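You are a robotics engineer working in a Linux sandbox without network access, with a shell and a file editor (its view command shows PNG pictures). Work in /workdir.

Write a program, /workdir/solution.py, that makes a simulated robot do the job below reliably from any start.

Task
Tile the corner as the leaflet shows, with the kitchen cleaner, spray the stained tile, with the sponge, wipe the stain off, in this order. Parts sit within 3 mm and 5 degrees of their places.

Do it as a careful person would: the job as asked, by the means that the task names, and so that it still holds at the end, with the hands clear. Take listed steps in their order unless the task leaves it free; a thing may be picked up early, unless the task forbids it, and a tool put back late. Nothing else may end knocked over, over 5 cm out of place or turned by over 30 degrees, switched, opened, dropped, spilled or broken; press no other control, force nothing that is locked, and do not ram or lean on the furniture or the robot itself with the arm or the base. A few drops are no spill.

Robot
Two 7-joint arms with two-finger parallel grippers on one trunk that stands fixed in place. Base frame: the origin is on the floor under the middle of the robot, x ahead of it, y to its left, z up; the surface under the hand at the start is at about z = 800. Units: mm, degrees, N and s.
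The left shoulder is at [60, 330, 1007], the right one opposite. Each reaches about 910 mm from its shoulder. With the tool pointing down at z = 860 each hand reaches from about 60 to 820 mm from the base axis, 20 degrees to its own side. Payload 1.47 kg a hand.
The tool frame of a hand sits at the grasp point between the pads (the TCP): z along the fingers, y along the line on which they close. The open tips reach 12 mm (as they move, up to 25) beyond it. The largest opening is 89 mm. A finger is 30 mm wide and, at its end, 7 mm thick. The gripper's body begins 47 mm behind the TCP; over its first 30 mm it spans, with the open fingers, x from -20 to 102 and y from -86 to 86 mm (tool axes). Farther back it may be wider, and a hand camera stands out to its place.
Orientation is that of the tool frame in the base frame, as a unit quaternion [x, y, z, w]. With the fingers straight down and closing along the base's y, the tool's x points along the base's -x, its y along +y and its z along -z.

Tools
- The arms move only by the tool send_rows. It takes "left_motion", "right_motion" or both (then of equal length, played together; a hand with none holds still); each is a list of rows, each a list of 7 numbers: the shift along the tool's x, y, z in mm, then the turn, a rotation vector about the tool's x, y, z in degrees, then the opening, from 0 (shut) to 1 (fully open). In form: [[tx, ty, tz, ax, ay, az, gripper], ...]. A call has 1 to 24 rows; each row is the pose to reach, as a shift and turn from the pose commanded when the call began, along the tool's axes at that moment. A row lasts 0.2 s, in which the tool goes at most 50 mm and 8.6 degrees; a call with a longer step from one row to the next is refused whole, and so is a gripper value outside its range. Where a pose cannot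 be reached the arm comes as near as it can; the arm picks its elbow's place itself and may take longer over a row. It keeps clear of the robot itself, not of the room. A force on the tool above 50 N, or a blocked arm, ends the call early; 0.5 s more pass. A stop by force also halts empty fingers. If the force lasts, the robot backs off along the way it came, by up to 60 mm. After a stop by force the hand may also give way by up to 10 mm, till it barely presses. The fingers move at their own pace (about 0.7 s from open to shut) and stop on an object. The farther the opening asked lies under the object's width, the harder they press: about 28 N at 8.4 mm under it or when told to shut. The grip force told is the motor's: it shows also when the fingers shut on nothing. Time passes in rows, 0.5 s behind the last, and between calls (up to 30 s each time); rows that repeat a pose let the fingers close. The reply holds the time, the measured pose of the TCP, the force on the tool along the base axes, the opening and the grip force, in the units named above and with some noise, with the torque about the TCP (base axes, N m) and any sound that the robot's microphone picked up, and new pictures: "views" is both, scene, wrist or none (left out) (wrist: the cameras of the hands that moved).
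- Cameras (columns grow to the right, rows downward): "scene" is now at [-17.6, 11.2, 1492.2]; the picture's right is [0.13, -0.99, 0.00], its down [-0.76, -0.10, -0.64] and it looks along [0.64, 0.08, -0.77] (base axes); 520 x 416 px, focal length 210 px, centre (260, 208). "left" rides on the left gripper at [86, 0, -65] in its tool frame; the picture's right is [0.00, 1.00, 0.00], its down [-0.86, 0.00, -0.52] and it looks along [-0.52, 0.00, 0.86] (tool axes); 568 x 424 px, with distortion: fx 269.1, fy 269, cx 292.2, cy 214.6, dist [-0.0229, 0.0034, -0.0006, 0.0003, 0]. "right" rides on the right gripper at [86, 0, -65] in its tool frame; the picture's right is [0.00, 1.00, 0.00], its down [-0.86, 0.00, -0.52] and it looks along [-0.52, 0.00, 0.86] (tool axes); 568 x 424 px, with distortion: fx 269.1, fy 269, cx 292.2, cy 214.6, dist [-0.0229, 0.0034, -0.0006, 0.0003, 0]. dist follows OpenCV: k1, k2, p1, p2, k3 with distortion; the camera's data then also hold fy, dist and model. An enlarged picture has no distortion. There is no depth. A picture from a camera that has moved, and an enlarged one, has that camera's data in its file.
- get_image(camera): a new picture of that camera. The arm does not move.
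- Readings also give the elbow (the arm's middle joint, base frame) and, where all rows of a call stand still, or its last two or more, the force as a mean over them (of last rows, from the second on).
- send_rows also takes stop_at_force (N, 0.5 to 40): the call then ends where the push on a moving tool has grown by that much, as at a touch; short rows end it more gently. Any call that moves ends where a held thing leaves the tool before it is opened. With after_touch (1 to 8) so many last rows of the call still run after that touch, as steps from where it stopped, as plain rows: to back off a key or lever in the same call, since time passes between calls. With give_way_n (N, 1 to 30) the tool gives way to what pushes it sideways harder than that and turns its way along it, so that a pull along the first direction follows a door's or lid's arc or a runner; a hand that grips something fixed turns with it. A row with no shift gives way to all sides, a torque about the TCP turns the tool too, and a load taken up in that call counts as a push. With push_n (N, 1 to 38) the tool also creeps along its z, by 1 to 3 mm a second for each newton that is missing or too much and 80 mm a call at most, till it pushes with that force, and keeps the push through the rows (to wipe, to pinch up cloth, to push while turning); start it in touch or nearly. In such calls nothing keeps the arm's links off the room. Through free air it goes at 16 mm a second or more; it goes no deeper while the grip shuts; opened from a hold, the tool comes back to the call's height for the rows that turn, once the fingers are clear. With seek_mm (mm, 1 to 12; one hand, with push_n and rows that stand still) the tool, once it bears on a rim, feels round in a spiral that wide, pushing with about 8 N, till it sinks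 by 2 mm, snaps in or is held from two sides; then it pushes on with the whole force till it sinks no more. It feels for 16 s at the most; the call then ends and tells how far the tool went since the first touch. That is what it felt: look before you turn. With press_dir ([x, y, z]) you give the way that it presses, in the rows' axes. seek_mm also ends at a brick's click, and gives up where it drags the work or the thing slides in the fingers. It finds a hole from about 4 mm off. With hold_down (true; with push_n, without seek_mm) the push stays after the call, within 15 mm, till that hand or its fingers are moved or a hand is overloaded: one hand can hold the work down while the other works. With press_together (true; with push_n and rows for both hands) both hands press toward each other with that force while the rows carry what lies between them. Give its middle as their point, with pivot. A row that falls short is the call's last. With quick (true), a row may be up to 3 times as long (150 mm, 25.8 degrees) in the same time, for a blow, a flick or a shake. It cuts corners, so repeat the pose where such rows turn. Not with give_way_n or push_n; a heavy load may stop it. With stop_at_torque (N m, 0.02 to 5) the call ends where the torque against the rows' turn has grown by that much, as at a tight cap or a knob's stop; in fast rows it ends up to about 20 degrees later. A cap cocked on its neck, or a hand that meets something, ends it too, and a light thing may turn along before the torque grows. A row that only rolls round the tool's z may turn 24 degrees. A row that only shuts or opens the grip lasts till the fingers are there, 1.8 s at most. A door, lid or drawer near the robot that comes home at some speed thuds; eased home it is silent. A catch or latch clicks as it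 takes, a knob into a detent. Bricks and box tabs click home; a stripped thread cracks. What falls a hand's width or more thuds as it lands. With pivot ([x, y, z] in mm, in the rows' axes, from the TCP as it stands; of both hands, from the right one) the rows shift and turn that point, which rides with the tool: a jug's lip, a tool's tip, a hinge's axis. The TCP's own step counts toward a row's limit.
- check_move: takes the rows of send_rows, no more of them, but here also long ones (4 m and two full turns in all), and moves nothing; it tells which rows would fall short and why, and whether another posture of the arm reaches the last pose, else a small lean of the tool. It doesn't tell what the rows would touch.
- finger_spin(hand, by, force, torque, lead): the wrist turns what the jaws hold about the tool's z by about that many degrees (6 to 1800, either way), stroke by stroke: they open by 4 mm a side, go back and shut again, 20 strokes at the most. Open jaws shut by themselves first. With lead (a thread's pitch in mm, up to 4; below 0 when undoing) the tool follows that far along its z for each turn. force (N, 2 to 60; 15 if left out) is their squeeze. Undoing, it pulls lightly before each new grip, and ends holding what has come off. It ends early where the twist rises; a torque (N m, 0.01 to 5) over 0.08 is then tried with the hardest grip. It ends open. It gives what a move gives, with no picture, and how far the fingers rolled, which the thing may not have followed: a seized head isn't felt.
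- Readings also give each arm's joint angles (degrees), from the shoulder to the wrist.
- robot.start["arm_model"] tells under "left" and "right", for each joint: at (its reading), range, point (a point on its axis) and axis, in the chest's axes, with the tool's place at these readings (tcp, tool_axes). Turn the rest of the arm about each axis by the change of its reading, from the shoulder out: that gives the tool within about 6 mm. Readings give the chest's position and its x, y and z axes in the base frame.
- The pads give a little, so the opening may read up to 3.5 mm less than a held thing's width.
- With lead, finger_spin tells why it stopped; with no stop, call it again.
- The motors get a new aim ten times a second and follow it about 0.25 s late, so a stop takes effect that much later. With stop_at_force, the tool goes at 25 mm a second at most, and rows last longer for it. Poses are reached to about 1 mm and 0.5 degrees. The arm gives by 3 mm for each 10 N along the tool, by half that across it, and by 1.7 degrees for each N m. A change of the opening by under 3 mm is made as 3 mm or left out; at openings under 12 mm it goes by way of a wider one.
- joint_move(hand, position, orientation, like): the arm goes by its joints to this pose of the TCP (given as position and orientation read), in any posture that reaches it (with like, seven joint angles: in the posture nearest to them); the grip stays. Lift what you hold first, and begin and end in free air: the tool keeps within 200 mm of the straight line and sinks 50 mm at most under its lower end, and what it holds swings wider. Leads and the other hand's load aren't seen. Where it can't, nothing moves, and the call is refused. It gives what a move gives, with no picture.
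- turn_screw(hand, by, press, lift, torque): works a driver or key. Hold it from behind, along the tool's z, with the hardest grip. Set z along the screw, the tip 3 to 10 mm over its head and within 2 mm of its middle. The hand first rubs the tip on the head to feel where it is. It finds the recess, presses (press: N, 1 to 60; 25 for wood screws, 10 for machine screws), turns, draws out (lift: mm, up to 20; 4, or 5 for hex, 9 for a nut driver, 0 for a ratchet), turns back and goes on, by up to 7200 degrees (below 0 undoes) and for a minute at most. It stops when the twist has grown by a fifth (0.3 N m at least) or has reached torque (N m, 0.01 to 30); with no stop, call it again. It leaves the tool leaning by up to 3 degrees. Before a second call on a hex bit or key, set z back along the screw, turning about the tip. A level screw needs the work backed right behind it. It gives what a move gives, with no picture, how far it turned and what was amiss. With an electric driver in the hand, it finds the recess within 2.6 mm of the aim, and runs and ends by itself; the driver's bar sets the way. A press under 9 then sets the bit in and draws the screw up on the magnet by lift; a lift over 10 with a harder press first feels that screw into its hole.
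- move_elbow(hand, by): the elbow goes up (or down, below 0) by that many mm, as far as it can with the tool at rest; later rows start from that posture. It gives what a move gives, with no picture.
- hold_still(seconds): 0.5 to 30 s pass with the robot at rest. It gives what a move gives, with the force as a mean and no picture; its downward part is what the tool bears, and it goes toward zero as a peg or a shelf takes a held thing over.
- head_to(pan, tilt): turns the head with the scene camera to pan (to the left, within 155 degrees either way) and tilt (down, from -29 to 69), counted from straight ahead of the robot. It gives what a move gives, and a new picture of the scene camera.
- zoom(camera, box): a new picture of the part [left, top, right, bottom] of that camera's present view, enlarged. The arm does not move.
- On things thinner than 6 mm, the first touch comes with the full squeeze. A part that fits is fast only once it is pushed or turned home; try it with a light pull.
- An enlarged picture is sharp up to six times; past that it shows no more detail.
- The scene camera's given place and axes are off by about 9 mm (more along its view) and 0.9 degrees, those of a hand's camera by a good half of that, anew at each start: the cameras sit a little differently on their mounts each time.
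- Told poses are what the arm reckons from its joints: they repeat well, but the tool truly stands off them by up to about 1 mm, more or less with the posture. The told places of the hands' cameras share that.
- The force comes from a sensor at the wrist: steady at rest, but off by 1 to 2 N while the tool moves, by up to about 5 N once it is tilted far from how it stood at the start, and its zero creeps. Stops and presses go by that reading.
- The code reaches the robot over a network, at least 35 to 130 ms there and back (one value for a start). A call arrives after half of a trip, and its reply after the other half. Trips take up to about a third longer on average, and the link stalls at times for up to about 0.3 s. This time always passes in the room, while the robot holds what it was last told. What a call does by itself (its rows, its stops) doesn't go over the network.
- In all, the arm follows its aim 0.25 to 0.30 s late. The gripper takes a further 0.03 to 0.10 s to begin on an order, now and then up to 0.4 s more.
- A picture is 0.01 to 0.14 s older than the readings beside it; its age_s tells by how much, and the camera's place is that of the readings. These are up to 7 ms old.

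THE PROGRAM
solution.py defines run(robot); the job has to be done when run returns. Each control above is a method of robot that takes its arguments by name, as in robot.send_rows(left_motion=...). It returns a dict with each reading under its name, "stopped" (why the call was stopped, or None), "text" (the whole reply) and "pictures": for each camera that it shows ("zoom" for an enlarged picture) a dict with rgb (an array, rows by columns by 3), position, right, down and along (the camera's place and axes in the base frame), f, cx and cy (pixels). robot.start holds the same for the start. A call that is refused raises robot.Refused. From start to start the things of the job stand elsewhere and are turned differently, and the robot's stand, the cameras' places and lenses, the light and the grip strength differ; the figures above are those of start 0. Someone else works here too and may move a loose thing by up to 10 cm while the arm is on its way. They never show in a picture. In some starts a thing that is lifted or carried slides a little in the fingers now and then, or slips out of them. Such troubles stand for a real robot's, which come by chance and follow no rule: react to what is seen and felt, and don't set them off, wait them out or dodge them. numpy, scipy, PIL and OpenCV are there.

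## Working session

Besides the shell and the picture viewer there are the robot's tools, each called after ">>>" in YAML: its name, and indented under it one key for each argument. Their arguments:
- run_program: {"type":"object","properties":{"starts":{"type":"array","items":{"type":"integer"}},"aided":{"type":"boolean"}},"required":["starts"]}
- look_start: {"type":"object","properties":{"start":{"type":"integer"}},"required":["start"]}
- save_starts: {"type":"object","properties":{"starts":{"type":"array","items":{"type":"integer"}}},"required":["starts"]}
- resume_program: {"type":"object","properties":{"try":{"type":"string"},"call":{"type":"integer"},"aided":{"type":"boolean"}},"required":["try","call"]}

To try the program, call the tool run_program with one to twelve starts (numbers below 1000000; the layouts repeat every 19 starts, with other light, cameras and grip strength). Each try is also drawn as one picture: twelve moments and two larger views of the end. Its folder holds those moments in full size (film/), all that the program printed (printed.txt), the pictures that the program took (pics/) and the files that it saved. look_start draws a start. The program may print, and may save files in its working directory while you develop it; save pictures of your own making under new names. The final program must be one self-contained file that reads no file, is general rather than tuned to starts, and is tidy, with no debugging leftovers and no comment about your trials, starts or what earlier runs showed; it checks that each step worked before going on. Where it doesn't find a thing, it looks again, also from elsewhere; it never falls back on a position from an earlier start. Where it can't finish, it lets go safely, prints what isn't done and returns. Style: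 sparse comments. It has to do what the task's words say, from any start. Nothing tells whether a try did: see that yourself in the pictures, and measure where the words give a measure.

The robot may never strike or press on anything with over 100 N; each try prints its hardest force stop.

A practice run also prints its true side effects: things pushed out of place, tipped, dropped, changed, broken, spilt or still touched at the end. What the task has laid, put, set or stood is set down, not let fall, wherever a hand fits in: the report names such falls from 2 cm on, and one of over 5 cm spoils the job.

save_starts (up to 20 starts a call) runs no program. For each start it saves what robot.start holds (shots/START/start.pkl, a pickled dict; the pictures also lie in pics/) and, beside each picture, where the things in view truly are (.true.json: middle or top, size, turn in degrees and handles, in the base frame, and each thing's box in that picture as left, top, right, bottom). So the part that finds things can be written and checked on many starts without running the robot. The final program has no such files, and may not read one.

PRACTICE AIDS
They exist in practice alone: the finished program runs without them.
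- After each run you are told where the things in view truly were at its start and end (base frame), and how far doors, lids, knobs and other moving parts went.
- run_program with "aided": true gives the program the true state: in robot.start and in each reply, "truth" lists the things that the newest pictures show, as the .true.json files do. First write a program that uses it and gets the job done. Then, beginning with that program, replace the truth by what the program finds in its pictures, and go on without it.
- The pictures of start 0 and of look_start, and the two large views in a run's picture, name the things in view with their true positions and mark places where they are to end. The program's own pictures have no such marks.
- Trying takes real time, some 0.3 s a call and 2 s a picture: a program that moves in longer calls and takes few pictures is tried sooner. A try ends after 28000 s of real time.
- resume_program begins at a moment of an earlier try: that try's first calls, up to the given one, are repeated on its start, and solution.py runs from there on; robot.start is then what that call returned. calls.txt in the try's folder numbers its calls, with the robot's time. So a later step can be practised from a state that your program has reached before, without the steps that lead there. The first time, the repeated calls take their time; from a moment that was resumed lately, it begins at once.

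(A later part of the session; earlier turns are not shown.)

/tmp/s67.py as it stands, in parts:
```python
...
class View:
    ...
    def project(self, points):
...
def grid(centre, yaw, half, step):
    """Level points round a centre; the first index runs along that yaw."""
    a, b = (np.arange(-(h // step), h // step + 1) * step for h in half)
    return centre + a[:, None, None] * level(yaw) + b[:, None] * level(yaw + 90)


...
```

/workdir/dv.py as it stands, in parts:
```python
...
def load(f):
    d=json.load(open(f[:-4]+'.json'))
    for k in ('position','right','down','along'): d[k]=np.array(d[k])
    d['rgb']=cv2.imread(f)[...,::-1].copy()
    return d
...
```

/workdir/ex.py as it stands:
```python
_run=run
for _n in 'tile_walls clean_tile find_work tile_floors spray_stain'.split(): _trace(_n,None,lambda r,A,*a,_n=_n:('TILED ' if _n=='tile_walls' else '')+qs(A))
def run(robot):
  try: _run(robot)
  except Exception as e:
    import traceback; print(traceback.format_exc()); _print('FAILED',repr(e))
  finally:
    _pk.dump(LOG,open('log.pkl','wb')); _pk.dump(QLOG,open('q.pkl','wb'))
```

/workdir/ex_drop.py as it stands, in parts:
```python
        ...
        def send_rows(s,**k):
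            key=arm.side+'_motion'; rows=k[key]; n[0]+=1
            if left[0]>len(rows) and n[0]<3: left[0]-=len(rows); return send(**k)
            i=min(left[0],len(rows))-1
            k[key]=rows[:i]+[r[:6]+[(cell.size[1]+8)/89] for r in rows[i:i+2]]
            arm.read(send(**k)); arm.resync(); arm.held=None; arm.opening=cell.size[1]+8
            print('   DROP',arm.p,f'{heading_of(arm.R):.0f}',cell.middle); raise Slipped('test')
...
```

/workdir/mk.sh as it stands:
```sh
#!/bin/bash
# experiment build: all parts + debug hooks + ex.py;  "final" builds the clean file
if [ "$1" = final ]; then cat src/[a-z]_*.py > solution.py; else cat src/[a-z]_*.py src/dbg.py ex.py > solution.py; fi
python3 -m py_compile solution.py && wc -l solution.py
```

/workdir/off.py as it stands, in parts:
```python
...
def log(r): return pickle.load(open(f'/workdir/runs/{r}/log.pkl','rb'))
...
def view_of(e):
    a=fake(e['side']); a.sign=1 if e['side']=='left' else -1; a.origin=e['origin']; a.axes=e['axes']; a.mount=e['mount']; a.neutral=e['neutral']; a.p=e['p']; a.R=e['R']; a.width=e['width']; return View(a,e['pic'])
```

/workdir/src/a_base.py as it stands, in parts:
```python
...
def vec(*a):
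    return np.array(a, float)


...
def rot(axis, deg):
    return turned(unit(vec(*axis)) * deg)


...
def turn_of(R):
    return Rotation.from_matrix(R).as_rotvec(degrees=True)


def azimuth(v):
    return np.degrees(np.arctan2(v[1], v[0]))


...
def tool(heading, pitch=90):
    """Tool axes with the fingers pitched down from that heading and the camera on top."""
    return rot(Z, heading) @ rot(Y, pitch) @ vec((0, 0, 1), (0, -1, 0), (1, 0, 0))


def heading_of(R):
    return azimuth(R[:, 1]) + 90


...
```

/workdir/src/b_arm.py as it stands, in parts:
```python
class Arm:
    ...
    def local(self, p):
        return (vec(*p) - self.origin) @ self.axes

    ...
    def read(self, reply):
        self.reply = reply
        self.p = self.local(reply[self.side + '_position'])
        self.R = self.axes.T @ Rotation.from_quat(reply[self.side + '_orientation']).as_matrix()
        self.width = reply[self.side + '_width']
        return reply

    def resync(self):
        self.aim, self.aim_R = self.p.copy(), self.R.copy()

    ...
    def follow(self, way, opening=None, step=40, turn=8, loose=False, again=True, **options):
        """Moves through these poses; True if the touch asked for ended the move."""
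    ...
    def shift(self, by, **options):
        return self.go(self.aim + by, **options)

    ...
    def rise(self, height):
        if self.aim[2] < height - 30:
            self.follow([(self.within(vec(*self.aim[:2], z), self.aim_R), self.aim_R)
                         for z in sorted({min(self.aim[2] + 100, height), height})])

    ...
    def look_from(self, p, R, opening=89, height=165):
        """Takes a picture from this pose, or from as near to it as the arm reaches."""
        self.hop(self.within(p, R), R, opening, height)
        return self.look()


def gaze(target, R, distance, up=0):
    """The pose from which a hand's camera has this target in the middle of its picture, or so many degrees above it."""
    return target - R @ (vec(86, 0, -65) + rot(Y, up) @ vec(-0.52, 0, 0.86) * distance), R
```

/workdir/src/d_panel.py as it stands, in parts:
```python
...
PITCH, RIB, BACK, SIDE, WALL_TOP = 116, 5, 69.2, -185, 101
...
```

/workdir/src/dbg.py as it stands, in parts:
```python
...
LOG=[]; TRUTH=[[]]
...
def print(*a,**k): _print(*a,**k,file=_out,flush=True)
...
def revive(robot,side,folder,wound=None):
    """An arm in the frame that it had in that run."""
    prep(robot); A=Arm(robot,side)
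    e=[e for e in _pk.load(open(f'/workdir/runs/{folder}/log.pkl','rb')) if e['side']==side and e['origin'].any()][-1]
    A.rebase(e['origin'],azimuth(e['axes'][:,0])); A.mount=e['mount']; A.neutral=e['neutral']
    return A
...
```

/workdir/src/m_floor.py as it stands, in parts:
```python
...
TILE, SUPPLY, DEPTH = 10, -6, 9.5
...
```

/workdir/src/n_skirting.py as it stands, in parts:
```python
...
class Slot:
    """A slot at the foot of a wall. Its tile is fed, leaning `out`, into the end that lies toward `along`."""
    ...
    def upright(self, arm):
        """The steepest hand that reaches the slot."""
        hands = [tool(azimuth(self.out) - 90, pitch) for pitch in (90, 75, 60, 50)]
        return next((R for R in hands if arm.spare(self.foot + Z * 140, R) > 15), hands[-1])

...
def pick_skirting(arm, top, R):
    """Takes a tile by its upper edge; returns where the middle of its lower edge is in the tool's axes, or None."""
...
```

View /workdir/v/a.png

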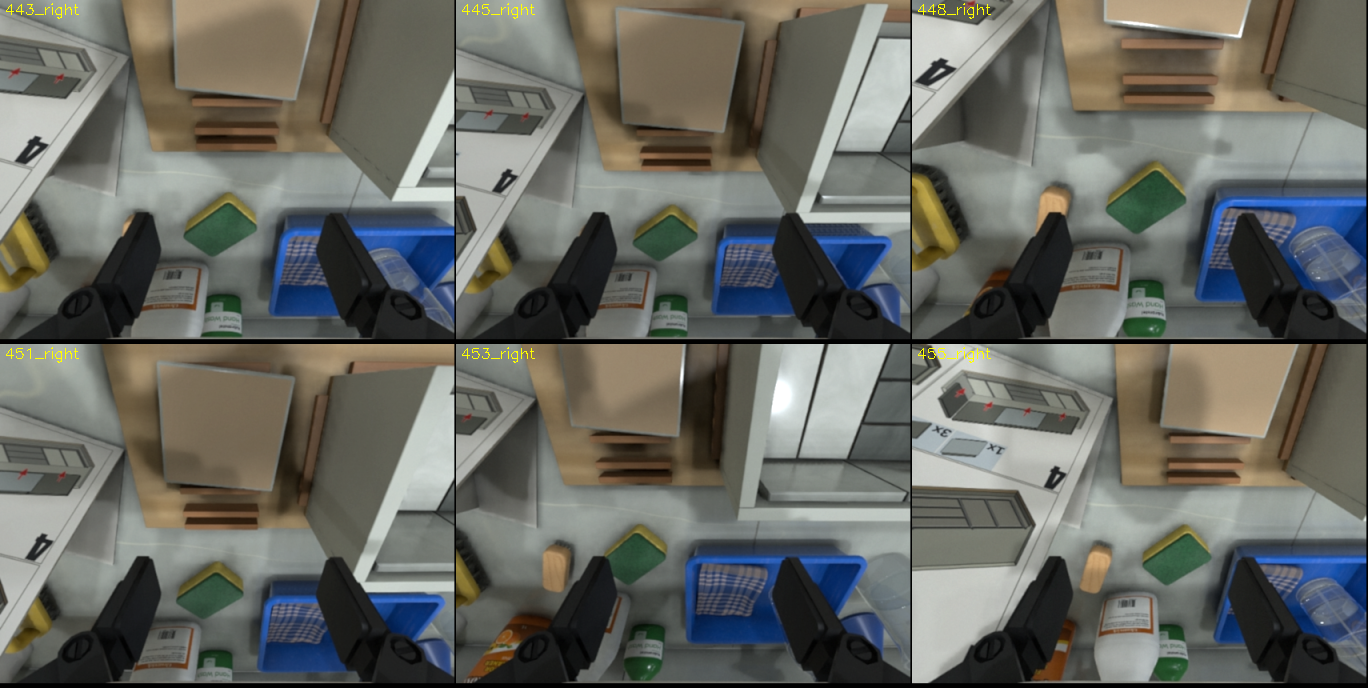

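```bash
cd /workdir; grep -l "sight_skirting" runs/*/dbg.txt | wc -l; grep -h "^  *stand_skirting \[" runs/*/dbg.txt | wc -l; grep "stand_skirting RAISED" runs/*/dbg.txt | sed 's/ q \[.*\]//;s/dbg.txt: *stand_skirting RAISED//' | cut -c1-150; echo; grep "lay_tile RAISED Slip" runs/0[7-9]*/dbg.txt | sed 's/ q \[.*\]//;s/dbg.txt: *lay_tile RAISED//;s/Slipped(.*)//' | awk '{printf "%s; ", $0}' | tr -s ' ' | cut -c1-3000; echo; grep -h "RAISED" runs/0[7-9]*/dbg.txt | grep -i "cleaner\|scrub\|wipe\|spray" | cut -c1-150
```

```text
92
330
runs/036_start55/ Trouble('a skirting tile would not go into its slot') [ 53.2   9.4 137.6] 624.9
runs/045_start103/ Trouble('the right arm could not reach its goal') [  52.3 -114.2  116. ] 701.5
runs/045_start107/ Trouble('a skirting tile would not go into its slot') [ 50.1  10.3 136.3] 588.0
runs/045_start95/ Slipped('the right hand lost what it held') [ -66.1 -302.   124.2] 573.7
runs/059_start126/ Slipped('the right hand lost what it held') [ -65.2 -301.9  123.3] 530.4
runs/064_start115/ Slipped('the right hand lost what it held') [ -16.6 -301.5  123.7] 701.6
runs/073_start156/ Slipped('the right hand lost what it held') [ -16.5 -307.9  125. ] 698.4
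runs/078_start199/ Slipped('the right hand lost what it held') [ -15.4 -314.1  124.9] 625.9
runs/087_start258/ Slipped('the right hand lost what it held') [ -18.6 -301.3  199.6] 680.5
runs/087_start264/ Slipped('the right hand lost what it held') [  14.4 -151.1  236.8] 845.7
runs/089_start281/ Slipped('the right hand lost what it held') [  32.2 -302.8  125. ] 721.7
runs/091_start291/ Slipped('the right hand lost what it held') [ -17.4 -301.   123.9] 638.8
runs/091_start294/ Slipped('the right hand lost what it held') [  31.4 -302.2  227. ] 678.8
runs/091_start294/ Slipped('the right hand lost what it held') [  79.4 -302.5  124.1] 693.5
runs/091_start297/ Slipped('the right hand lost what it held') [ -16.3 -300.2  123. ] 649.0

runs/073_start154/ [ 0.1 87.2 71.1] 316.4; runs/075_start0/ [-147.6 -302.2 43.3] 90.3; runs/075_start0/ [ -95.9 -105.7 70. ] 124.5; runs/075_start13/ [-22.1 -83. 69.4] 100.4; runs/075_start13/ [ -82.6 -102.1 69.5] 313.8; runs/075_start13/ [-30.3 135.2 70.3] 531.3; runs/075_start13/ [-80.6 213.8 70.3] 601.4; runs/075_start13/ [ 0.1 144.1 63.8] 740.7; runs/075_start13/ [ 0.3 146.6 42.3] 812.7; runs/075_start13/ [-26.6 192.2 69.2] 1000.8; runs/075_start13/ [-139.7 19.5 43.6] 1488.9; runs/075_start2/ [-149.6 -301.7 70.1] 87.6; runs/075_start2/ [ 2. -97.5 67.5] 123.3; runs/075_start2/ [-39.9 149.7 70.1] 693.2; runs/075_start2/ [-60.3 181.2 69.7] 761.6; runs/075_start2/ [-115.9 269.2 57.2] 826.5; runs/075_start2/ [-116.7 270.2 70.7] 860.4; runs/075_start2/ [-80.3 212.8 69.9] 896.3; runs/075_start2/ [-82.7 141.4 70.1] 1027.4; runs/075_start8/ [-142.7 -120.6 69.8] 89.7; runs/075_start8/ [ -9.9 -80.2 69.7] 453.9; runs/075_start8/ [ -0.3 -86.5 42.9] 626.9; runs/075_start8/ [-69.1 197.4 70.1] 695.4; runs/076_start0/ [-142.7 -148.1 69.6] 97.2; runs/076_start0/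 [-149.5 -115.1 69.5] 132.6; runs/076_start0/ [ 1.2 -86.4 69.7] 242.6; runs/076_start0/ [-150.3 -96.8 70. ] 324.4; runs/076_start0/ [ 0.5 87.8 42.4] 472.1; runs/076_start0/ [-0. 87.8 41.9] 541.7; runs/076_start0/ [-26.7 111.7 69.9] 731.5; runs/076_start0/ [-45.2 39.1 69.9] 798.0; runs/076_start0/ [-2.1 25.4 46.5] 953.7; runs/076_start13/ [-143.3 -154.8 70. ] 99.3; runs/076_start13/ [-46.3 -77.9 70.4] 135.2; runs/076_start13/ [-149.1 -85.7 69.8] 320.6; runs/076_start13/ [ 0.1 -87. 42.8] 399.7; runs/076_start13/ [-115.4 225.8 69.9] 581.6; runs/076_start13/ [-114.6 233.5 70.1] 618.2; runs/076_start13/ [-20.1 249.8 69.8] 724.3; runs/076_start13/ [-29.3 22.6 70.7] 767.6; runs/076_start13/ [-71. 20.3 70. ] 925.1; runs/076_start13/ [-0.6 25.1 46.6] 1004.6; runs/076_start2/ [-143.6 -96.9 69.9] 88.7; runs/076_start2/ [-149.6 -301.2 60.9] 133.1; runs/076_start2/ [ 0.1 -87.2 42.6] 292.3; runs/076_start2/ [-143.1 103.9 69.6] 360.4; runs/076_start2/ [-115.9 242.2 69.6] 558.9; runs/076_start2/ [-116.8 252.9 69.9] 628.9; runs/076_start2/ [-19.1 248. 69.7] 735.7; runs/076_start8/ [-94.2 -76.1 70.2] 91.5; runs/076_start8/ [-142.5 -103.5 70.5] 164.8; runs/076_start8/ [-147.5 -103.7 70.2] 299.4; runs/076_start8/ [ -0.5 -86. 42.3] 343.4; runs/076_start8/ [-114.7 146. 69.5] 476.0; runs/076_start8/ [-71. 145.7 69.4] 549.5; runs/076_start8/ [-21.5 226.3 70. ] 686.5; runs/076_start8/ [-90.2 155.6 70.3] 760.8; runs/076_start8/ [-19.9 318.8 69.8] 1395.8; runs/076_start8/ [-81.5 166.7 69.5] 1469.8; runs/076_start8/ [-40. -25.4 46.9] 2143.3; runs/076_start8/ [-40.1 -25. 47.2] 2230.6; runs/077_start13/ [-143.5 -135.5 70.1] 104.9; runs/077_start13/ [-126.5 -77.2 69.9] 141.7; runs/077_start13/ [ -0.8 -86. 47.8] 350.7; runs/077_start13/ [-142.3 139.8 51.7] 417.9; runs/077_start13/ [-114.8 188.2 69.9] 521.2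; runs/077_start13/ [ 1. 146.4 64.2] 562.6; runs/077_start13/ [-9. 21.2 68.7] 702.9; runs/077_start13/ [30.4 23.4 52.7] 779.2; runs

     take_cleaner RAISED Slipped('the cleaner could not be taken') [ 297.3 -311.4  201.5] q [28, 29, -25, 92, -70, 5, 86] 804.6
    carry_cleaner RAISED Slipped('the cleaner could not be taken') [ 297.3 -311.4  201.5] q [28, 29, -25, 92, -70, 5, 86] 804.6
     take_cleaner RAISED Slipped('the cleaner could not be taken') [ 300.  -311.2  199.1] q [29, 30, -27, 91, -70, 4, 87] 824.2
    carry_cleaner RAISED Slipped('the cleaner could not be taken') [ 300.  -311.2  199.1] q [29, 30, -27, 91, -70, 4, 87] 824.2
    sight_cleaner RAISED Trouble('the kitchen cleaner was not found standing') [-320.5 -151.8  429.4] q [-12, -74, 26, 116, 41, 92, -7] 892.0
   spray_stain RAISED Trouble('the kitchen cleaner was not found standing') [-320.5 -151.8  429.4] q [-12, -74, 26, 116, 41, 92, -7] 892.0
  clean_tile RAISED Trouble('the kitchen cleaner was not found standing') [-320.5 -151.8  429.4] q [-12, -74, 26, 116, 41, 92, -7] 892.0
     take_cleaner RAISED Slipped('the cleaner could not be taken') [ 353.  -446.4  199.5] q [-17, 28, 9, 88, 30, 22, -45] 754.3
    carry_cleaner RAISED Slipped('the cleaner could not be taken') [ 353.  -446.4  199.5] q [-17, 28, 9, 88, 30, 22, -45] 754.3
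     take_cleaner RAISED Slipped('the cleaner could not be taken') [-40.6 -42.7 243.2] q [26, -31, 18, 144, -31, 26, 54] 946.7
    carry_cleaner RAISED Slipped('the cleaner could not be taken') [-40.6 -42.7 243.2] q [26, -31, 18, 144, -31, 26, 54] 946.7
   spray_stain RAISED FellShort('the left arm could not reach its goal') [-223.3  -34.   146.2] q [154, -26, -59, 128, -49, 74, 109] 919.1
```

```bash
cd /workdir; cat src/e_faces.py; sed -n 1,60p src/f_things.py; ls start0/pics shots | head -30
```

```text
WEIGHTS = vec(1, 1.6, 1.6).astype('f4')


def rectangles(view, size, centre, half, yaws, wanted, step=1.5):
    """Level rectangles of this size with four clear edges and the wanted colour, best first, as (score, middle, yaw)."""
    def mean(image, a, b):
        return cv2.blur(image, (int(b / step) // 2 * 2 + 1, int(a / step) // 2 * 2 + 1))

    found, gap = [], 2
    for yaw in yaws:
        c, s = abs(level(yaw)[:2])
        table = grid(centre, yaw, (c * half[0] + s * half[1] + size[0] / 2 + 9, s * half[0] + c * half[1] + size[1] / 2 + 9), step)
        colours = view.sample(table)
        seen = np.isfinite(colours[..., :1]).astype('f4')
        colours = np.nan_to_num(colours)
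        edges = []
        for i in (0, 1):
            both = np.roll(seen, gap, i) * np.roll(seen, -gap, i)
            jump = (np.roll(colours, gap, i) - np.roll(colours, -gap, i)) * both * WEIGHTS
            piece, rest = ((0, size[1] * 0.7), (0, 0)) if i == 0 else ((size[0] * 0.2, 0), (size[0] * 0.75, 0))
            share = mean(mean(both, *piece), *rest)
            strength = mean(np.linalg.norm(mean(jump, *piece), axis=2), *rest) / np.maximum(share, 0.5)
            strength = np.maximum(strength, 0.15 * (share < 0.3))
            edges += [np.roll(strength, round(k * size[i] / 2 / step), i) for k in (-1, 1)]
        inner = size[0] - 8, size[1] - 6
        share = mean(seen, *inner)[..., None]
        inside = mean(colours, *inner) / np.maximum(share, 0.1)
        spread = mean(colours[..., 1:] ** 2, *inner) / np.maximum(share, 0.1) - inside[..., 1:] ** 2
        score = np.sqrt(np.tanh(np.array(edges) / 0.6).prod(0)) ** 0.5 * np.exp(-spread.sum(2) / 0.02)
        score *= (share[..., 0] > 0.85) & wanted(inside - view.arm.neutral) & (abs(table - centre)[..., :2] <= half).all(2)
        for at in zip(*np.nonzero((score > 0.15) & (score == ndimage.maximum_filter(score, 9)))):
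            found.append((score[at], table[at], yaw))
    best = []
    for item in sorted(found, key=lambda item: -item[0]):
        if all((abs((item[1] - p) @ rot(Z, yaw))[:2] > vec(*size) * 0.6 + 5).any() for _, p, yaw in best):
            best.append(item)
    return best


def fit_face(views, size, middle, R, give, sides=4):
    """Fits a rectangle's pose to its edges; `give` is how freely it may shift along its normal and turn about its axes.

    Returns the pose and the share of each edge that was found where the pose has it."""
    points, outward, number = [], [], []
    for i, (d, length, width) in enumerate([(X, *size), (-X, *size), (Y, *size[::-1]), (-Y, *size[::-1])][:sides]):
        for s in np.linspace(-1, 1, 14 if width > 60 else 8) * (width / 2 - 5):
            points.append(d * length / 2 + np.cross(Z, d) * s)
            outward.append(d)
            number.append(i)
    points, outward, number = vec(*points), vec(*outward), np.array(number)
    state = np.zeros(6)
    for reach in (5, 3, 2):
        turn, seen, visible = R @ turned(state[3:]), [], []
        placed = middle + R @ state[:3] + points @ turn.T
        for view in views:
            scale = view.scale(placed)
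            offsets = np.linspace(-1, 1, 33) * (reach * scale + 1)[:, None]
            (first, uv, n), (inner, *_), (outer, *_) = (
                view.profiles(placed, np.cross(Z, outward) @ turn.T, outward @ turn.T, offsets + d) for d in (-2.5, -0.9, 0.9))
            passed = np.fmax.accumulate(np.linalg.norm((first - first[:, :1]) * WEIGHTS, axis=2), 1)
            at, height = peaks(np.linalg.norm((outer - inner) * WEIGHTS, axis=2) * np.exp(-(passed / 0.25) ** 2), offsets)
            clear = np.isfinite(outer[:, 16, 0]) & ~blocked(placed, view.eye, WALLS)
            ok = clear & (height > 0.05)
            seen.append((view, points[ok], (uv + at[:, None] * n)[ok], n[ok] / scale[ok, None], number[ok]))
            visible.append(number[clear])

        def misfit(s):
            edges = [((view.project(middle + R @ s[:3] + p @ (R @ turned(s[3:])).T) - uv) * n).sum(1) for view, p, uv, n, _ in seen]
            return np.concatenate([*edges, s / (30, 30, *give)])

        fit = optimize.least_squares(misfit, state, loss='cauchy', f_scale=max(reach / 5, 0.4))
        state = fit.x
    good = np.concatenate([item[4] for item in seen])[abs(fit.fun[:-6]) < 0.8]
    share = np.bincount(good, minlength=sides) / np.maximum(np.bincount(np.concatenate(visible), minlength=sides), 4)
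    return middle + R @ state[:3], R @ turned(state[3:]), share


def glazed(colour):
    return (abs(colour[..., 1]) < 0.22) & (abs(colour[..., 2]) < 0.15)


def tilted_faces(view, size, centre, half, wanted):
    """Rectangles of this size and colour in any lie that the view shows whole, as (middle, axes), the clearest first."""
    faces = []
    for scale, narrow in product((0.94, 1.03), (1, 0.8, 0.62, 0.45)):
        seeming = size[0] * scale, size[1] * scale * narrow
        for score, p, yaw in rectangles(view, seeming, centre, half, range(0, 180, 6), wanted, 2)[:6]:
            ray, across = view.eye - p, level(yaw + 90)
            facing = np.arctan2(ray @ across, ray[2])
            for roll in np.degrees(facing + vec(1, -1) * np.arccos(narrow * np.cos(facing))) if score > 0.33 else ():
                p, R, share = fit_face([view], size, view.eye - ray / scale, leaning(across, roll) @ rot(Z, yaw), (10, 10, 10, 30))
                if share.min() > 0.35 and share.mean() > 0.76 and abs(p[2] - centre[2]) < 40 and R[2, 2] > 0.3:
                    faces.append((share.mean(), p, R))
    faces.sort(key=lambda face: -face[0])
    return [(p, R) for i, (_, p, R) in enumerate(faces) if all(np.linalg.norm(p - face[1]) > 8 for face in faces[:i])]


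def spot_standing(view, centre, half):
    """The middle and axes of the glaze of the nearest skirting tile that faces the view, or None."""
    table = grid(centre, 0, half, 1.5)

    def colour(offsets):
        colours = view.sample(table.reshape(-1, 1, 3) + offsets)
        count = np.isfinite(colours).sum(1)
        return (np.nansum(colours, 1) / np.where(count > 3, count, np.nan)).reshape(table.shape)

    down, along = -Z * np.linspace(10, 85, 10)[:, None], Y * np.linspace(-48, 48, 10)[:, None]
    sides = [np.linalg.norm((colour(down + s * Y * 54) - colour(down + s * Y * 59)) * WEIGHTS, axis=2) for s in (1, -1)]
    top = colour(along + X * 4.5)
    edges = [np.linalg.norm((top - colour(along + d)) * WEIGHTS, axis=2) for d in (X * 13, -Z * 7)]
    score = np.nan_to_num(np.tanh(np.array(sides + edges) / 0.3).prod(0) ** 0.25) * glazed(top - view.arm.neutral)
    good = (score > max(0.35, 0.7 * score.max())) & (score == ndimage.maximum_filter(score, 15))
    for p in table[good]:
        middle, R, share = fit_face([view], (113, 85), p - Z * 42.5, vec(-Y, Z, -X).T, (10, 0.1, 10, 0.1), sides=3)
        if share.min() > 0.4 and share.mean() > 0.65:
            return middle - R[:, 1] * 10, R
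    return None


def stain(view, middle, R):
    """How many square mm of the middle of a skirting tile's face are speckled dark."""
    a, b = np.meshgrid(np.arange(-48, 48.0), np.arange(-26, 26.0))
    light = view.sample(middle + a[..., None] * R[:, 0] + b[..., None] * R[:, 1])[..., 0]
    light = np.nan_to_num(light, nan=np.nanmedian(light))
    return int((cv2.morphologyEx(light, cv2.MORPH_BLACKHAT, np.ones((11, 1)))[5:-5] > 0.1).sum())


def orange(colour):
    return np.clip((colour[..., 1] - 0.55) / 0.4, 0, 1) * np.clip((colour[..., 1] / 2 - colour[..., 2] - 0.25) / 0.15, 0, 1)


def green(colour):
    return (colour[..., 2] > 0.11) & (colour[..., 2] - colour[..., 1] / 2 > 0.05)


def patches(view, wanted, centre, half):
    """Patches of a colour on the level plane through that centre: their points, 2 mm apart, and whether they are seen whole."""
    table = grid(centre, 0, half, 2)
    colours = view.sample(table) - view.arm.neutral
    unseen = ndimage.binary_dilation(np.isnan(colours[..., 0]), border_value=1)
    labels, _ = ndimage.label(wanted(colours) > 0.4)
    return [(table[labels == i], not unseen[labels == i].any())
            for i in np.nonzero(np.bincount(labels.ravel()) > 6)[0] if i]


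def spot_sponge(view, centre, half):
    """The middle and yaw of the sponge's green top, or None."""
    for points, whole in patches(view, green, centre, half):
        middle, (a, b), yaw = cv2.minAreaRect(points[:, :2].astype('f4'))
        if whole and 78 < max(a, b) < 104 and 50 < min(a, b) < 72 and 4 * len(points) > 0.88 * a * b:
            return vec(*middle, centre[2]), yaw + 90 * (a < b)
    return None


def prism(width, *outline):
    return vec(*[(x, y, z) for x, z in outline for y in (-width / 2, width / 2)])

shots:
0
1
10
11
12
13
14
15
16
17
18
19
2
20
21
22
23
24
25
26
27
28
29
3
30
31
32
33
34
```

```bash
cd /workdir; cat ex_drop.py; sed -n 80,200p src/dbg.py; grep "tile_floors\|stand_skirting \[" runs/091_start296/dbg.txt runs/091_start301/dbg.txt runs/091_start298/dbg.txt| cut -c1-140; python3 - <<'E'
import json,glob
f=sorted(glob.glob('/workdir/shots/10/pics/*scene*.true.json'))[0]
for t in json.load(open(f)):
    if 'skirting' in t['name'] or 'board' in t['name']: print(t)
E
```

```text
_rng=np.random.default_rng(); DROPS=[0]; PER=2
_lay=lay_tile
def lay_tile(arm,cell,hold):
    if DROPS[0]>=PER: DROPS[0]=0; return _lay(arm,cell,hold)
    DROPS[0]+=1
    send=arm.robot.send_rows; left=[int(_rng.integers(4,36))]; n=[0]
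    class Rb:
        def __getattr__(s,k): return getattr(robot0,k)
        def send_rows(s,**k):
            key=arm.side+'_motion'; rows=k[key]; n[0]+=1
            if left[0]>len(rows) and n[0]<3: left[0]-=len(rows); return send(**k)
            i=min(left[0],len(rows))-1
            k[key]=rows[:i]+[r[:6]+[(cell.size[1]+8)/89] for r in rows[i:i+2]]
            arm.read(send(**k)); arm.resync(); arm.held=None; arm.opening=cell.size[1]+8
            print('   DROP',arm.p,f'{heading_of(arm.R):.0f}',cell.middle); raise Slipped('test')
    robot0=arm.robot; arm.robot=Rb()
    try: _lay(arm,cell,hold)
    finally: arm.robot=robot0
def run(robot):
  try:
    right,left=Arm(robot,'right'),Arm(robot,'left'); find_work(right,left); tile_floors(right,left)
  except Exception as e:
    import traceback; print(traceback.format_exc())
  finally: _pk.dump(LOG,open('log.pkl','wb'))
def _gr(self,o):
    if o==14: print('     release F',self.force,'M',self.reply['right_moment'],self.p-self.aim)
    return _grip(self,o)
Arm.grip=_gr
_jm=Arm.swing
def _sw(self,*a):
    t=self.reply['clock']; n=len(QLOG); _jm(self,*a)
    print('      swing',self.side,len(QLOG)-n,round(self.reply['clock']-t,1),qs(self))
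Arm.swing=_sw

def _ss(r,A,size,near,*a):
    T=[t for t in TRUTH[0] if ('white' if size==WHITE else 'grey') in t['name']]
    ref=(A.p if near is None else near) if r is None else r[0]
    t=min(T,key=lambda t:np.linalg.norm(A.local(t['centre'])-ref),default=None)
    ts=t and f"TRUE {A.local(t['centre'])} y{t['yaw']} t{t['tilt']}"
    if r is None: return f'None near {near} {ts}'
    F=r[1]; return f"{r[0]-F[:,2]*5} y{azimuth(F[:,0]):.0f} r{np.degrees(np.arctan2(F[2,1],F[2,2])):.0f} p{np.degrees(np.arcsin(F[2,0])):.0f} {ts} #{len(LOG)}"
_trace('sight_stray',None,_ss); _trace('stray_holds',None,lambda r,*a:len(r))
_trace('push_stray',None,lambda r,A,*a:f'{A.p} {qs(A)}'); _trace('put_back',None,lambda r,A,*a:f'{_fmt(r)} {qs(A)}'); _trace('slide_tile',None,lambda r,A,P,by:f'{A.p} by {by}'); _trace('recover_tile',None,lambda r,*a,**k:f'{r[0] and r[0].middle} {r[1] is not None}')
runs/091_start296/dbg.txt: tile_floors q[43,-7,13,124,-11,62,-30] t553.0
runs/091_start296/dbg.txt:  stand_skirting [69.2  0.   5. ] q[36,8,9,105,-9,65,-41] t587.6
runs/091_start296/dbg.txt:  stand_skirting [ 69.2 116.    5. ] q[48,26,7,79,-10,73,-34] t639.1
runs/091_start296/dbg.txt:  stand_skirting [  69.2 -116.     5. ] q[32,-10,-2,126,-2,57,-59] t687.8
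runs/091_start296/dbg.txt:  stand_skirting [   0. -185.    5.] q[31,-17,1,130,-8,69,35] t738.1
runs/091_start301/dbg.txt: tile_floors q[57,20,-4,92,-11,67,-33] t681.5
runs/091_start301/dbg.txt:  stand_skirting [69.2  0.   5. ] q[46,28,-7,80,10,60,-55] t716.8
runs/091_start301/dbg.txt:  stand_skirting [ 69.2 116.    5. ] q[47,38,-3,70,22,50,-58] t769.3
runs/091_start301/dbg.txt:  stand_skirting [  69.2 -116.     5. ] q[31,16,3,94,-4,62,-54] t820.5
runs/091_start301/dbg.txt:  stand_skirting [   0. -185.    5.] q[44,9,-9,102,-6,71,37] t871.0
runs/091_start298/dbg.txt: tile_floors q[49,-14,3,132,-12,61,-33] t540.0
runs/091_start298/dbg.txt:  stand_skirting [69.2  0.   5. ] q[44,1,-3,113,-7,63,-46] t574.5
runs/091_start298/dbg.txt:  stand_skirting [ 69.2 116.    5. ] q[52,18,-3,92,-7,69,-38] t625.4
runs/091_start298/dbg.txt:  stand_skirting [  69.2 -116.     5. ] q[41,-16,-15,130,-6,57,-62] t677.0
runs/091_start298/dbg.txt:  stand_skirting [   0. -185.    5.] q[34,-22,-8,135,-11,69,31] t727.2Traceback (most recent call last):
  File "<stdin>", line 4, in <module>
TypeError: string indices must be integers, not 'str'
```

```bash
cd /workdir; python3 - <<'E'
exec(open('/workdir/off.py').read())
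L=log('091_start294')
ims=[]
for e,z in ((L[-6],-3),(L[-4],-3),(L[-4],-24),(L[-5],-24)):
    v=view_of(e); T=grid(vec(-10,-290,z),0,(170,130),0.8)
    uv=v.project(T).astype('f4'); im=cv2.remap(e['pic']['rgb'],uv,None,cv2.INTER_CUBIC)[::-1,::-1,::-1].copy()
    for x in range(-150,151,50):
        r=int((160-x)/0.8); cv2.line(im,(0,r),(12,r),(0,255,255),1); cv2.putText(im,str(x),(14,r+4),0,0.35,(0,255,255))
    for y in range(-400,-170,50):
        c=int((-160-y)/0.8); cv2.line(im,(c,0),(c,12),(0,255,255),1); cv2.putText(im,str(y),(c-14,24),0,0.35,(0,255,255))
    ims.append(im)
cv2.imwrite('/workdir/v/a.png',np.hstack(ims))
E
```

```text
(no output)
```

View /workdir/v/a.png

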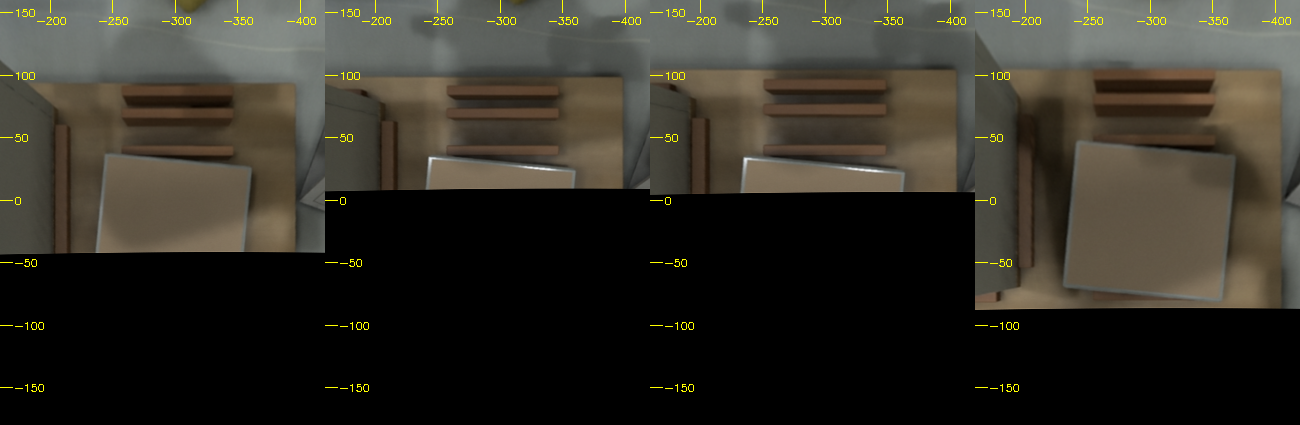

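```bash
cd /workdir; grep " 553.0 s" runs/091_start296/calls.txt; grep " 681.5 s" runs/091_start301/calls.txt; grep " 540.0 s" runs/091_start298/calls.txt; cat > ex_fall.py <<'E'
_rng=np.random.default_rng()
def carry_and_drop(arm,slot,upright,hold,t):
    """t in 0..1 over the rise, 1..2 across, 2..3 down"""
    n=slot.out; high = WALL_TOP + 18 - (upright @ hold)[2]
    arm.shift(Z * 30, step=12)
    a=(vec(*arm.aim[:2], high), arm.aim_R); b=(vec(*(slot.foot + n * 68 - upright @ hold)[:2], high), upright)
    c=(slot.foot + n * 38 + Z * (TILE - RIB + 14) - upright @ hold, upright)
    k=[len(arm.rows(w,25,6)) for w in ([a],[a,b],[a,b,c])]
    rows=arm.rows([a,b,c],25,6); i=int(np.interp(t,[0,1,2,3],[0,*k]))
    rows=rows[:i+3]; 
    if len(rows)>24: arm.follow([r[:2] for r in rows[:8]],step=50,turn=8.5); rows=rows[8:]; i-=8
    motion=[[*(arm.aim_R.T @ (p - arm.aim)).tolist(), *turn_of(arm.aim_R.T @ R).tolist(), 0.0 if j<i else 0.2] for j,(p,R,_) in enumerate(rows)]
    arm.read(arm.robot.send_rows(right_motion=motion,views='none')); arm.resync(); arm.held=None; arm.opening=18; arm.wound=rows[-1][2]
    print('   DROP',f'{t:.2f}',arm.p,f'{heading_of(arm.R):.0f}',slot.foot)
def truths(arm,T):
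    return [(t['name'][:4],arm.local(t['centre']),t.get('yaw'),t.get('tilt')) for t in T if t['name'] in('skirting tile','stained tile')]
def run(robot):
  try:
    A=revive(robot,'right','091_start296'); slots=[*(Slot(vec(BACK, i * PITCH, RIB), -X, Y * (i or 1)) for i in (0, 1, -1)), Slot(vec(0, SIDE, RIB), Y, -X)]
    for i,(k,t) in enumerate([(1,_rng.uniform(1.8,2.6)),(int(_rng.choice([2,3])),_rng.uniform(1.5,2.5)),(0,_rng.uniform(1.05,1.4)),(2,_rng.uniform(0.4,1.2))]):
        slot=slots[k]; upright=slot.upright(A); top=vec(-65+48*i,-302,81)
        hold=pick_skirting(A,top,rot(Z, 180 - azimuth(slot.out)) @ upright)
        if hold is None: print('no pick'); continue
        carry_and_drop(A,slot,upright,hold,t)
        A.rise(240)
    A.look_from(*gaze(vec(-30,-120,0),tool(180,80),420),height=260); A.robot.zoom(camera='right',box=[0,0,567,423])
    for t in truths(A,TRUTH[0]): _print(*t)
  except Exception as e:
    import traceback; _print(traceback.format_exc())
  finally: _pk.dump(LOG,open('log.pkl','wb'))
E
cp ex_fall.py ex.py; ./mk.sh
```

```text
290 553.0 s send_rows
354 681.5 s send_rows
285 540.0 s send_rows
1660 solution.py
```

>>> resume_program:
  try: "091_start296"
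  call: 290
  aided: true

```text
start 296: the program ran to its end; ended at 605 s after 30 calls; force stops 0; side effects: none; picture: runs/092_start296/film.png
truly, at the start (base frame, mm): white floor tile middle [285.0, 285.0, 824.0], turned 0.0 degrees; white floor tile middle [258.0, 155.0, 824.0], turned -90.0 degrees; white floor tile middle [258.0, -139.0, 824.0], turned -90.0 degrees; white floor tile middle [258.0, -286.0, 824.0], turned -90.0 degrees; grey floor tile middle [432.0, 265.0, 824.0], turned 0.0 degrees; grey floor tile middle [432.0, 335.0, 824.0], turned 0.0 degrees; grey floor tile middle [258.0, 8.0, 824.0], turned -90.0 degrees; skirting tile middle [479.0, -286.0, 863.0], turned -90.0 degrees; stained tile middle [335.0, -286.0, 863.0], turned -90.0 degrees; skirting tile middle [383.0, -286.0, 863.0], turned -90.0 degrees; skirting tile middle [431.0, -286.0, 863.0], turned -90.0 degrees; kitchen cleaner middle [821.0, -425.0, 935.0], turned -46.0 degrees; sponge middle [630.0, -310.0, 816.0]; corner panel middle [406.0, 10.0, 873.0], turned -90.0 degrees; tiling board middle [355.0, -10.0, 816.0], turned -90.0 degrees; blue nozzle middle [728.0, 23.0, 1068.0], turned to 0.0 degrees (shut 0.0, open 90.0)
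truly, at the end (base frame, mm): white floor tile middle [400.0, 161.0, 840.0], turned 180.0 degrees; white floor tile middle [400.0, 103.0, 840.0], turned 180.0 degrees; white floor tile middle [400.0, -129.0, 840.0], turned 0.0 degrees; white floor tile middle [400.0, -71.0, 840.0], turned 0.0 degrees; grey floor tile middle [439.0, 16.0, 840.0], turned -90.0 degrees; grey floor tile middle [400.0, 16.0, 840.0], turned -90.0 degrees; grey floor tile middle [361.0, 16.0, 840.0], turned -90.0 degrees; skirting tile middle [481.0, -286.0, 864.0], turned -90.0 degrees; stained tile middle [410.0, 132.0, 897.0], turned -90.0 degrees; skirting tile middle [442.0, -100.0, 893.0], turned -90.0 degrees; skirting tile middle [454.0, -255.0, 876.0], turned -90.0 degrees; kitchen cleaner middle [821.0, -425.0, 935.0], turned -46.0 degrees; sponge middle [630.0, -310.0, 816.0]; corner panel middle [406.0, 10.0, 873.0], turned -90.0 degrees; tiling board middle [355.0, -10.0, 816.0], turned -90.0 degrees
truly, parts that move: blue nozzle turns from 0 (shut) to 90 (open) degrees: 0 at the start, 0 to 0 on the way, 0 at the end; blue trigger turns from 0 (shut) to 30 (open) degrees: -0 at the start, -0 to -0 on the way, -0 at the end; kitchen cleaner trigger turns from 0 (shut) to 20 (open) degrees: -0 at the start, -0 to -0 on the way, -0 at the end
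skir [  80.4 -302.    28.9] -90.0 3
stai [  9.9 116.1  61.9] -90.0 0
skir [  41.6 -116.    57.9] -90.0 28
skir [  53.4 -271.    40.9] -90.0 28
```

```bash
cd /workdir; grep DROP runs/092_start296/dbg.txt; cp $(ls runs/092_start296/pics/*zoom*.png | tail -1) v/a.png
```

```text
   DROP 2.40 [ 30.3 115.  142.3] 90 [ 69.2 116.    5. ]
   DROP 2.34 [  35.1 -113.3  144.2] 90 [  69.2 -116.     5. ]
   DROP 1.12 [  20.3 -209.3  237.7] 90 [69.2  0.   5. ]
```

View /workdir/v/a.png

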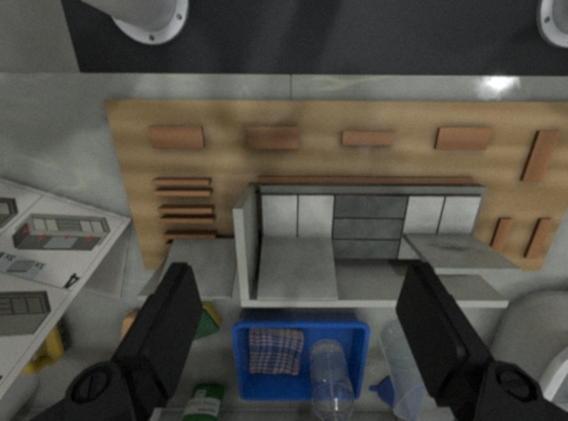

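>>> resume_program:
  try: "091_start296"
  call: 290
  aided: true

```text
start 296: the program ran to its end; ended at 602 s after 29 calls; force stops 0; side effects: none; picture: runs/093_start296/film.png
truly, at the start (base frame, mm): white floor tile middle [285.0, 285.0, 824.0], turned 0.0 degrees; white floor tile middle [258.0, 155.0, 824.0], turned -90.0 degrees; white floor tile middle [258.0, -139.0, 824.0], turned -90.0 degrees; white floor tile middle [258.0, -286.0, 824.0], turned -90.0 degrees; grey floor tile middle [432.0, 265.0, 824.0], turned 0.0 degrees; grey floor tile middle [432.0, 335.0, 824.0], turned 0.0 degrees; grey floor tile middle [258.0, 8.0, 824.0], turned -90.0 degrees; skirting tile middle [479.0, -286.0, 863.0], turned -90.0 degrees; stained tile middle [335.0, -286.0, 863.0], turned -90.0 degrees; skirting tile middle [383.0, -286.0, 863.0], turned -90.0 degrees; skirting tile middle [431.0, -286.0, 863.0], turned -90.0 degrees; kitchen cleaner middle [821.0, -425.0, 935.0], turned -46.0 degrees; sponge middle [630.0, -310.0, 816.0]; corner panel middle [406.0, 10.0, 873.0], turned -90.0 degrees; tiling board middle [355.0, -10.0, 816.0], turned -90.0 degrees; blue nozzle middle [728.0, 23.0, 1068.0], turned to 0.0 degrees (shut 0.0, open 90.0)
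truly, at the end (base frame, mm): white floor tile middle [401.0, 161.0, 840.0], turned 180.0 degrees; white floor tile middle [401.0, 103.0, 840.0], turned 180.0 degrees; white floor tile middle [400.0, -129.0, 840.0], turned 0.0 degrees; white floor tile middle [400.0, -71.0, 840.0], turned 0.0 degrees; grey floor tile middle [439.0, 16.0, 840.0], turned -90.0 degrees; grey floor tile middle [400.0, 15.0, 840.0], turned -90.0 degrees; grey floor tile middle [361.0, 16.0, 840.0], turned -90.0 degrees; skirting tile middle [481.0, -286.0, 864.0], turned -90.0 degrees; stained tile middle [330.0, 128.0, 841.0], turned -90.0 degrees; skirting tile middle [392.0, -258.0, 889.0], turned -114.0 degrees; skirting tile middle [454.0, -250.0, 876.0], turned -90.0 degrees; kitchen cleaner middle [821.0, -425.0, 935.0], turned -46.0 degrees; sponge middle [630.0, -310.0, 816.0]; corner panel middle [406.0, 10.0, 873.0], turned -90.0 degrees; tiling board middle [355.0, -10.0, 816.0], turned -90.0 degrees
truly, parts that move: blue nozzle turns from 0 (shut) to 90 (open) degrees: 0 at the start, 0 to 0 on the way, 0 at the end; blue trigger turns from 0 (shut) to 30 (open) degrees: -0 at the start, -0 to -0 on the way, -0 at the end; kitchen cleaner trigger turns from 0 (shut) to 20 (open) degrees: -0 at the start, -0 to -0 on the way, -0 at the end
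skir [  80.4 -302.    28.9] -90.0 3
stai [-70.1 112.2   5.9] -90.0 121
skir [  -8.6 -273.9   53.9] -114.0 90
skir [  53.4 -266.    40.9] -90.0 28
```

>>> resume_program:
  try: "091_start296"
  call: 290
  aided: true

```text
start 296: the program ran to its end; ended at 605 s after 30 calls; force stops 0; side effects: none; picture: runs/094_start296/film.png
truly, at the start (base frame, mm): white floor tile middle [285.0, 285.0, 824.0], turned 0.0 degrees; white floor tile middle [258.0, 155.0, 824.0], turned -90.0 degrees; white floor tile middle [258.0, -139.0, 824.0], turned -90.0 degrees; white floor tile middle [258.0, -286.0, 824.0], turned -90.0 degrees; grey floor tile middle [432.0, 265.0, 824.0], turned 0.0 degrees; grey floor tile middle [432.0, 335.0, 824.0], turned 0.0 degrees; grey floor tile middle [258.0, 8.0, 824.0], turned -90.0 degrees; skirting tile middle [479.0, -286.0, 863.0], turned -90.0 degrees; stained tile middle [335.0, -286.0, 863.0], turned -90.0 degrees; skirting tile middle [383.0, -286.0, 863.0], turned -90.0 degrees; skirting tile middle [431.0, -286.0, 863.0], turned -90.0 degrees; kitchen cleaner middle [821.0, -425.0, 935.0], turned -46.0 degrees; sponge middle [630.0, -310.0, 816.0]; corner panel middle [406.0, 10.0, 873.0], turned -90.0 degrees; tiling board middle [355.0, -10.0, 816.0], turned -90.0 degrees; blue nozzle middle [728.0, 23.0, 1068.0], turned to 0.0 degrees (shut 0.0, open 90.0)
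truly, at the end (base frame, mm): white floor tile middle [400.0, 161.0, 840.0], turned 180.0 degrees; white floor tile middle [400.0, 103.0, 840.0], turned 180.0 degrees; white floor tile middle [400.0, -129.0, 840.0], turned 0.0 degrees; white floor tile middle [400.0, -71.0, 840.0], turned 0.0 degrees; grey floor tile middle [439.0, 16.0, 840.0], turned -90.0 degrees; grey floor tile middle [400.0, 16.0, 840.0], turned -90.0 degrees; grey floor tile middle [361.0, 16.0, 840.0], turned -90.0 degrees; skirting tile middle [456.0, -286.0, 876.0], turned -90.0 degrees; stained tile middle [414.0, 131.0, 897.0], turned -91.0 degrees; skirting tile middle [388.0, -132.0, 885.0], turned 180.0 degrees; skirting tile middle [429.0, -282.0, 864.0], turned -90.0 degrees; kitchen cleaner middle [821.0, -425.0, 935.0], turned -46.0 degrees; sponge middle [630.0, -310.0, 816.0]; corner panel middle [406.0, 10.0, 873.0], turned -90.0 degrees; tiling board middle [355.0, -10.0, 816.0], turned -90.0 degrees
truly, parts that move: blue nozzle turns from 0 (shut) to 90 (open) degrees: 0 at the start, 0 to 0 on the way, 0 at the end; blue trigger turns from 0 (shut) to 30 (open) degrees: -0 at the start, -0 to -0 on the way, -0 at the end; kitchen cleaner trigger turns from 0 (shut) to 20 (open) degrees: -0 at the start, -0 to -0 on the way, -0 at the end
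skir [  55.4 -302.    40.9] -90.0 28
stai [ 13.9 115.1  61.9] -91.0 0
skir [ -12.4 -147.9   49.9] 180.0 42
skir [  28.4 -297.9   28.9] -90.0 3
```

>>> resume_program:
  try: "091_start296"
  call: 290
  aided: true

```text
start 296: the program ran to its end; ended at 605 s after 30 calls; force stops 0; side effects: none; picture: runs/095_start296/film.png
truly, at the start (base frame, mm): white floor tile middle [285.0, 285.0, 824.0], turned 0.0 degrees; white floor tile middle [258.0, 155.0, 824.0], turned -90.0 degrees; white floor tile middle [258.0, -139.0, 824.0], turned -90.0 degrees; white floor tile middle [258.0, -286.0, 824.0], turned -90.0 degrees; grey floor tile middle [432.0, 265.0, 824.0], turned 0.0 degrees; grey floor tile middle [432.0, 335.0, 824.0], turned 0.0 degrees; grey floor tile middle [258.0, 8.0, 824.0], turned -90.0 degrees; skirting tile middle [479.0, -286.0, 863.0], turned -90.0 degrees; stained tile middle [335.0, -286.0, 863.0], turned -90.0 degrees; skirting tile middle [383.0, -286.0, 863.0], turned -90.0 degrees; skirting tile middle [431.0, -286.0, 863.0], turned -90.0 degrees; kitchen cleaner middle [821.0, -425.0, 935.0], turned -46.0 degrees; sponge middle [630.0, -310.0, 816.0]; corner panel middle [406.0, 10.0, 873.0], turned -90.0 degrees; tiling board middle [355.0, -10.0, 816.0], turned -90.0 degrees; blue nozzle middle [728.0, 23.0, 1068.0], turned to 0.0 degrees (shut 0.0, open 90.0)
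truly, at the end (base frame, mm): white floor tile middle [400.0, 161.0, 840.0], turned 180.0 degrees; white floor tile middle [400.0, 103.0, 840.0], turned 180.0 degrees; white floor tile middle [400.0, -129.0, 840.0], turned 0.0 degrees; white floor tile middle [400.0, -71.0, 840.0], turned 0.0 degrees; grey floor tile middle [439.0, 16.0, 840.0], turned -90.0 degrees; grey floor tile middle [400.0, 16.0, 840.0], turned -90.0 degrees; grey floor tile middle [361.0, 16.0, 840.0], turned -90.0 degrees; skirting tile middle [481.0, -286.0, 864.0], turned -90.0 degrees; stained tile middle [411.0, 128.0, 897.0], turned -90.0 degrees; skirting tile middle [408.0, -51.0, 849.0], turned 179.0 degrees; skirting tile middle [454.0, -239.0, 876.0], turned -89.0 degrees; kitchen cleaner middle [821.0, -425.0, 935.0], turned -46.0 degrees; sponge middle [630.0, -310.0, 816.0]; corner panel middle [406.0, 10.0, 873.0], turned -90.0 degrees; tiling board middle [355.0, -10.0, 816.0], turned -90.0 degrees
truly, parts that move: blue nozzle turns from 0 (shut) to 90 (open) degrees: 0 at the start, 0 to 0 on the way, 0 at the end; blue trigger turns from 0 (shut) to 30 (open) degrees: -0 at the start, -0 to -0 on the way, -0 at the end; kitchen cleaner trigger turns from 0 (shut) to 20 (open) degrees: -0 at the start, -0 to -0 on the way, -0 at the end
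skir [  80.4 -302.    28.9] -90.0 3
stai [ 10.9 112.1  61.9] -90.0 0
skir [  7.7 -66.9  13.9] 179.0 90
skir [  53.5 -255.    40.9] -89.0 28
```

>>> resume_program:
  try: "091_start296"
  call: 290
  aided: true

```text
start 296: the program ran to its end; ended at 602 s after 28 calls; force stops 0; side effects: tile skirt is still touched; picture: runs/096_start296/film.png
truly, at the start (base frame, mm): white floor tile middle [285.0, 285.0, 824.0], turned 0.0 degrees; white floor tile middle [258.0, 155.0, 824.0], turned -90.0 degrees; white floor tile middle [258.0, -139.0, 824.0], turned -90.0 degrees; white floor tile middle [258.0, -286.0, 824.0], turned -90.0 degrees; grey floor tile middle [432.0, 265.0, 824.0], turned 0.0 degrees; grey floor tile middle [432.0, 335.0, 824.0], turned 0.0 degrees; grey floor tile middle [258.0, 8.0, 824.0], turned -90.0 degrees; skirting tile middle [479.0, -286.0, 863.0], turned -90.0 degrees; stained tile middle [335.0, -286.0, 863.0], turned -90.0 degrees; skirting tile middle [383.0, -286.0, 863.0], turned -90.0 degrees; skirting tile middle [431.0, -286.0, 863.0], turned -90.0 degrees; kitchen cleaner middle [821.0, -425.0, 935.0], turned -46.0 degrees; sponge middle [630.0, -310.0, 816.0]; corner panel middle [406.0, 10.0, 873.0], turned -90.0 degrees; tiling board middle [355.0, -10.0, 816.0], turned -90.0 degrees; blue nozzle middle [728.0, 23.0, 1068.0], turned to 0.0 degrees (shut 0.0, open 90.0)
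truly, at the end (base frame, mm): white floor tile middle [400.0, 161.0, 840.0], turned 180.0 degrees; white floor tile middle [400.0, 103.0, 840.0], turned 180.0 degrees; white floor tile middle [400.0, -129.0, 840.0], turned 0.0 degrees; white floor tile middle [400.0, -71.0, 840.0], turned 0.0 degrees; grey floor tile middle [439.0, 16.0, 840.0], turned -90.0 degrees; grey floor tile middle [400.0, 16.0, 840.0], turned -90.0 degrees; grey floor tile middle [361.0, 16.0, 840.0], turned -90.0 degrees; skirting tile middle [479.0, -288.0, 863.0], turned -90.0 degrees; stained tile middle [400.0, 119.0, 897.0], turned -90.0 degrees; skirting tile middle [63.0, -137.0, 744.0], turned -157.0 degrees; skirting tile middle [422.0, -262.0, 889.0], turned -141.0 degrees; kitchen cleaner middle [821.0, -425.0, 935.0], turned -46.0 degrees; sponge middle [630.0, -310.0, 816.0]; corner panel middle [406.0, 10.0, 873.0], turned -90.0 degrees; tiling board middle [355.0, -10.0, 816.0], turned -90.0 degrees
truly, parts that move: blue nozzle turns from 0 (shut) to 90 (open) degrees: 0 at the start, 0 to 0 on the way, 0 at the end; blue trigger turns from 0 (shut) to 30 (open) degrees: -0 at the start, -0 to -0 on the way, -0 at the end; kitchen cleaner trigger turns from 0 (shut) to 20 (open) degrees: -0 at the start, -0 to -0 on the way, -0 at the end
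skir [  78.4 -304.    27.9] -90.0 0
stai [ -0.1 103.1  61.9] -90.0 0
skir [-337.4 -152.5  -91.1] -157.0 90
skir [  21.4 -277.9   53.9] -141.0 90
```

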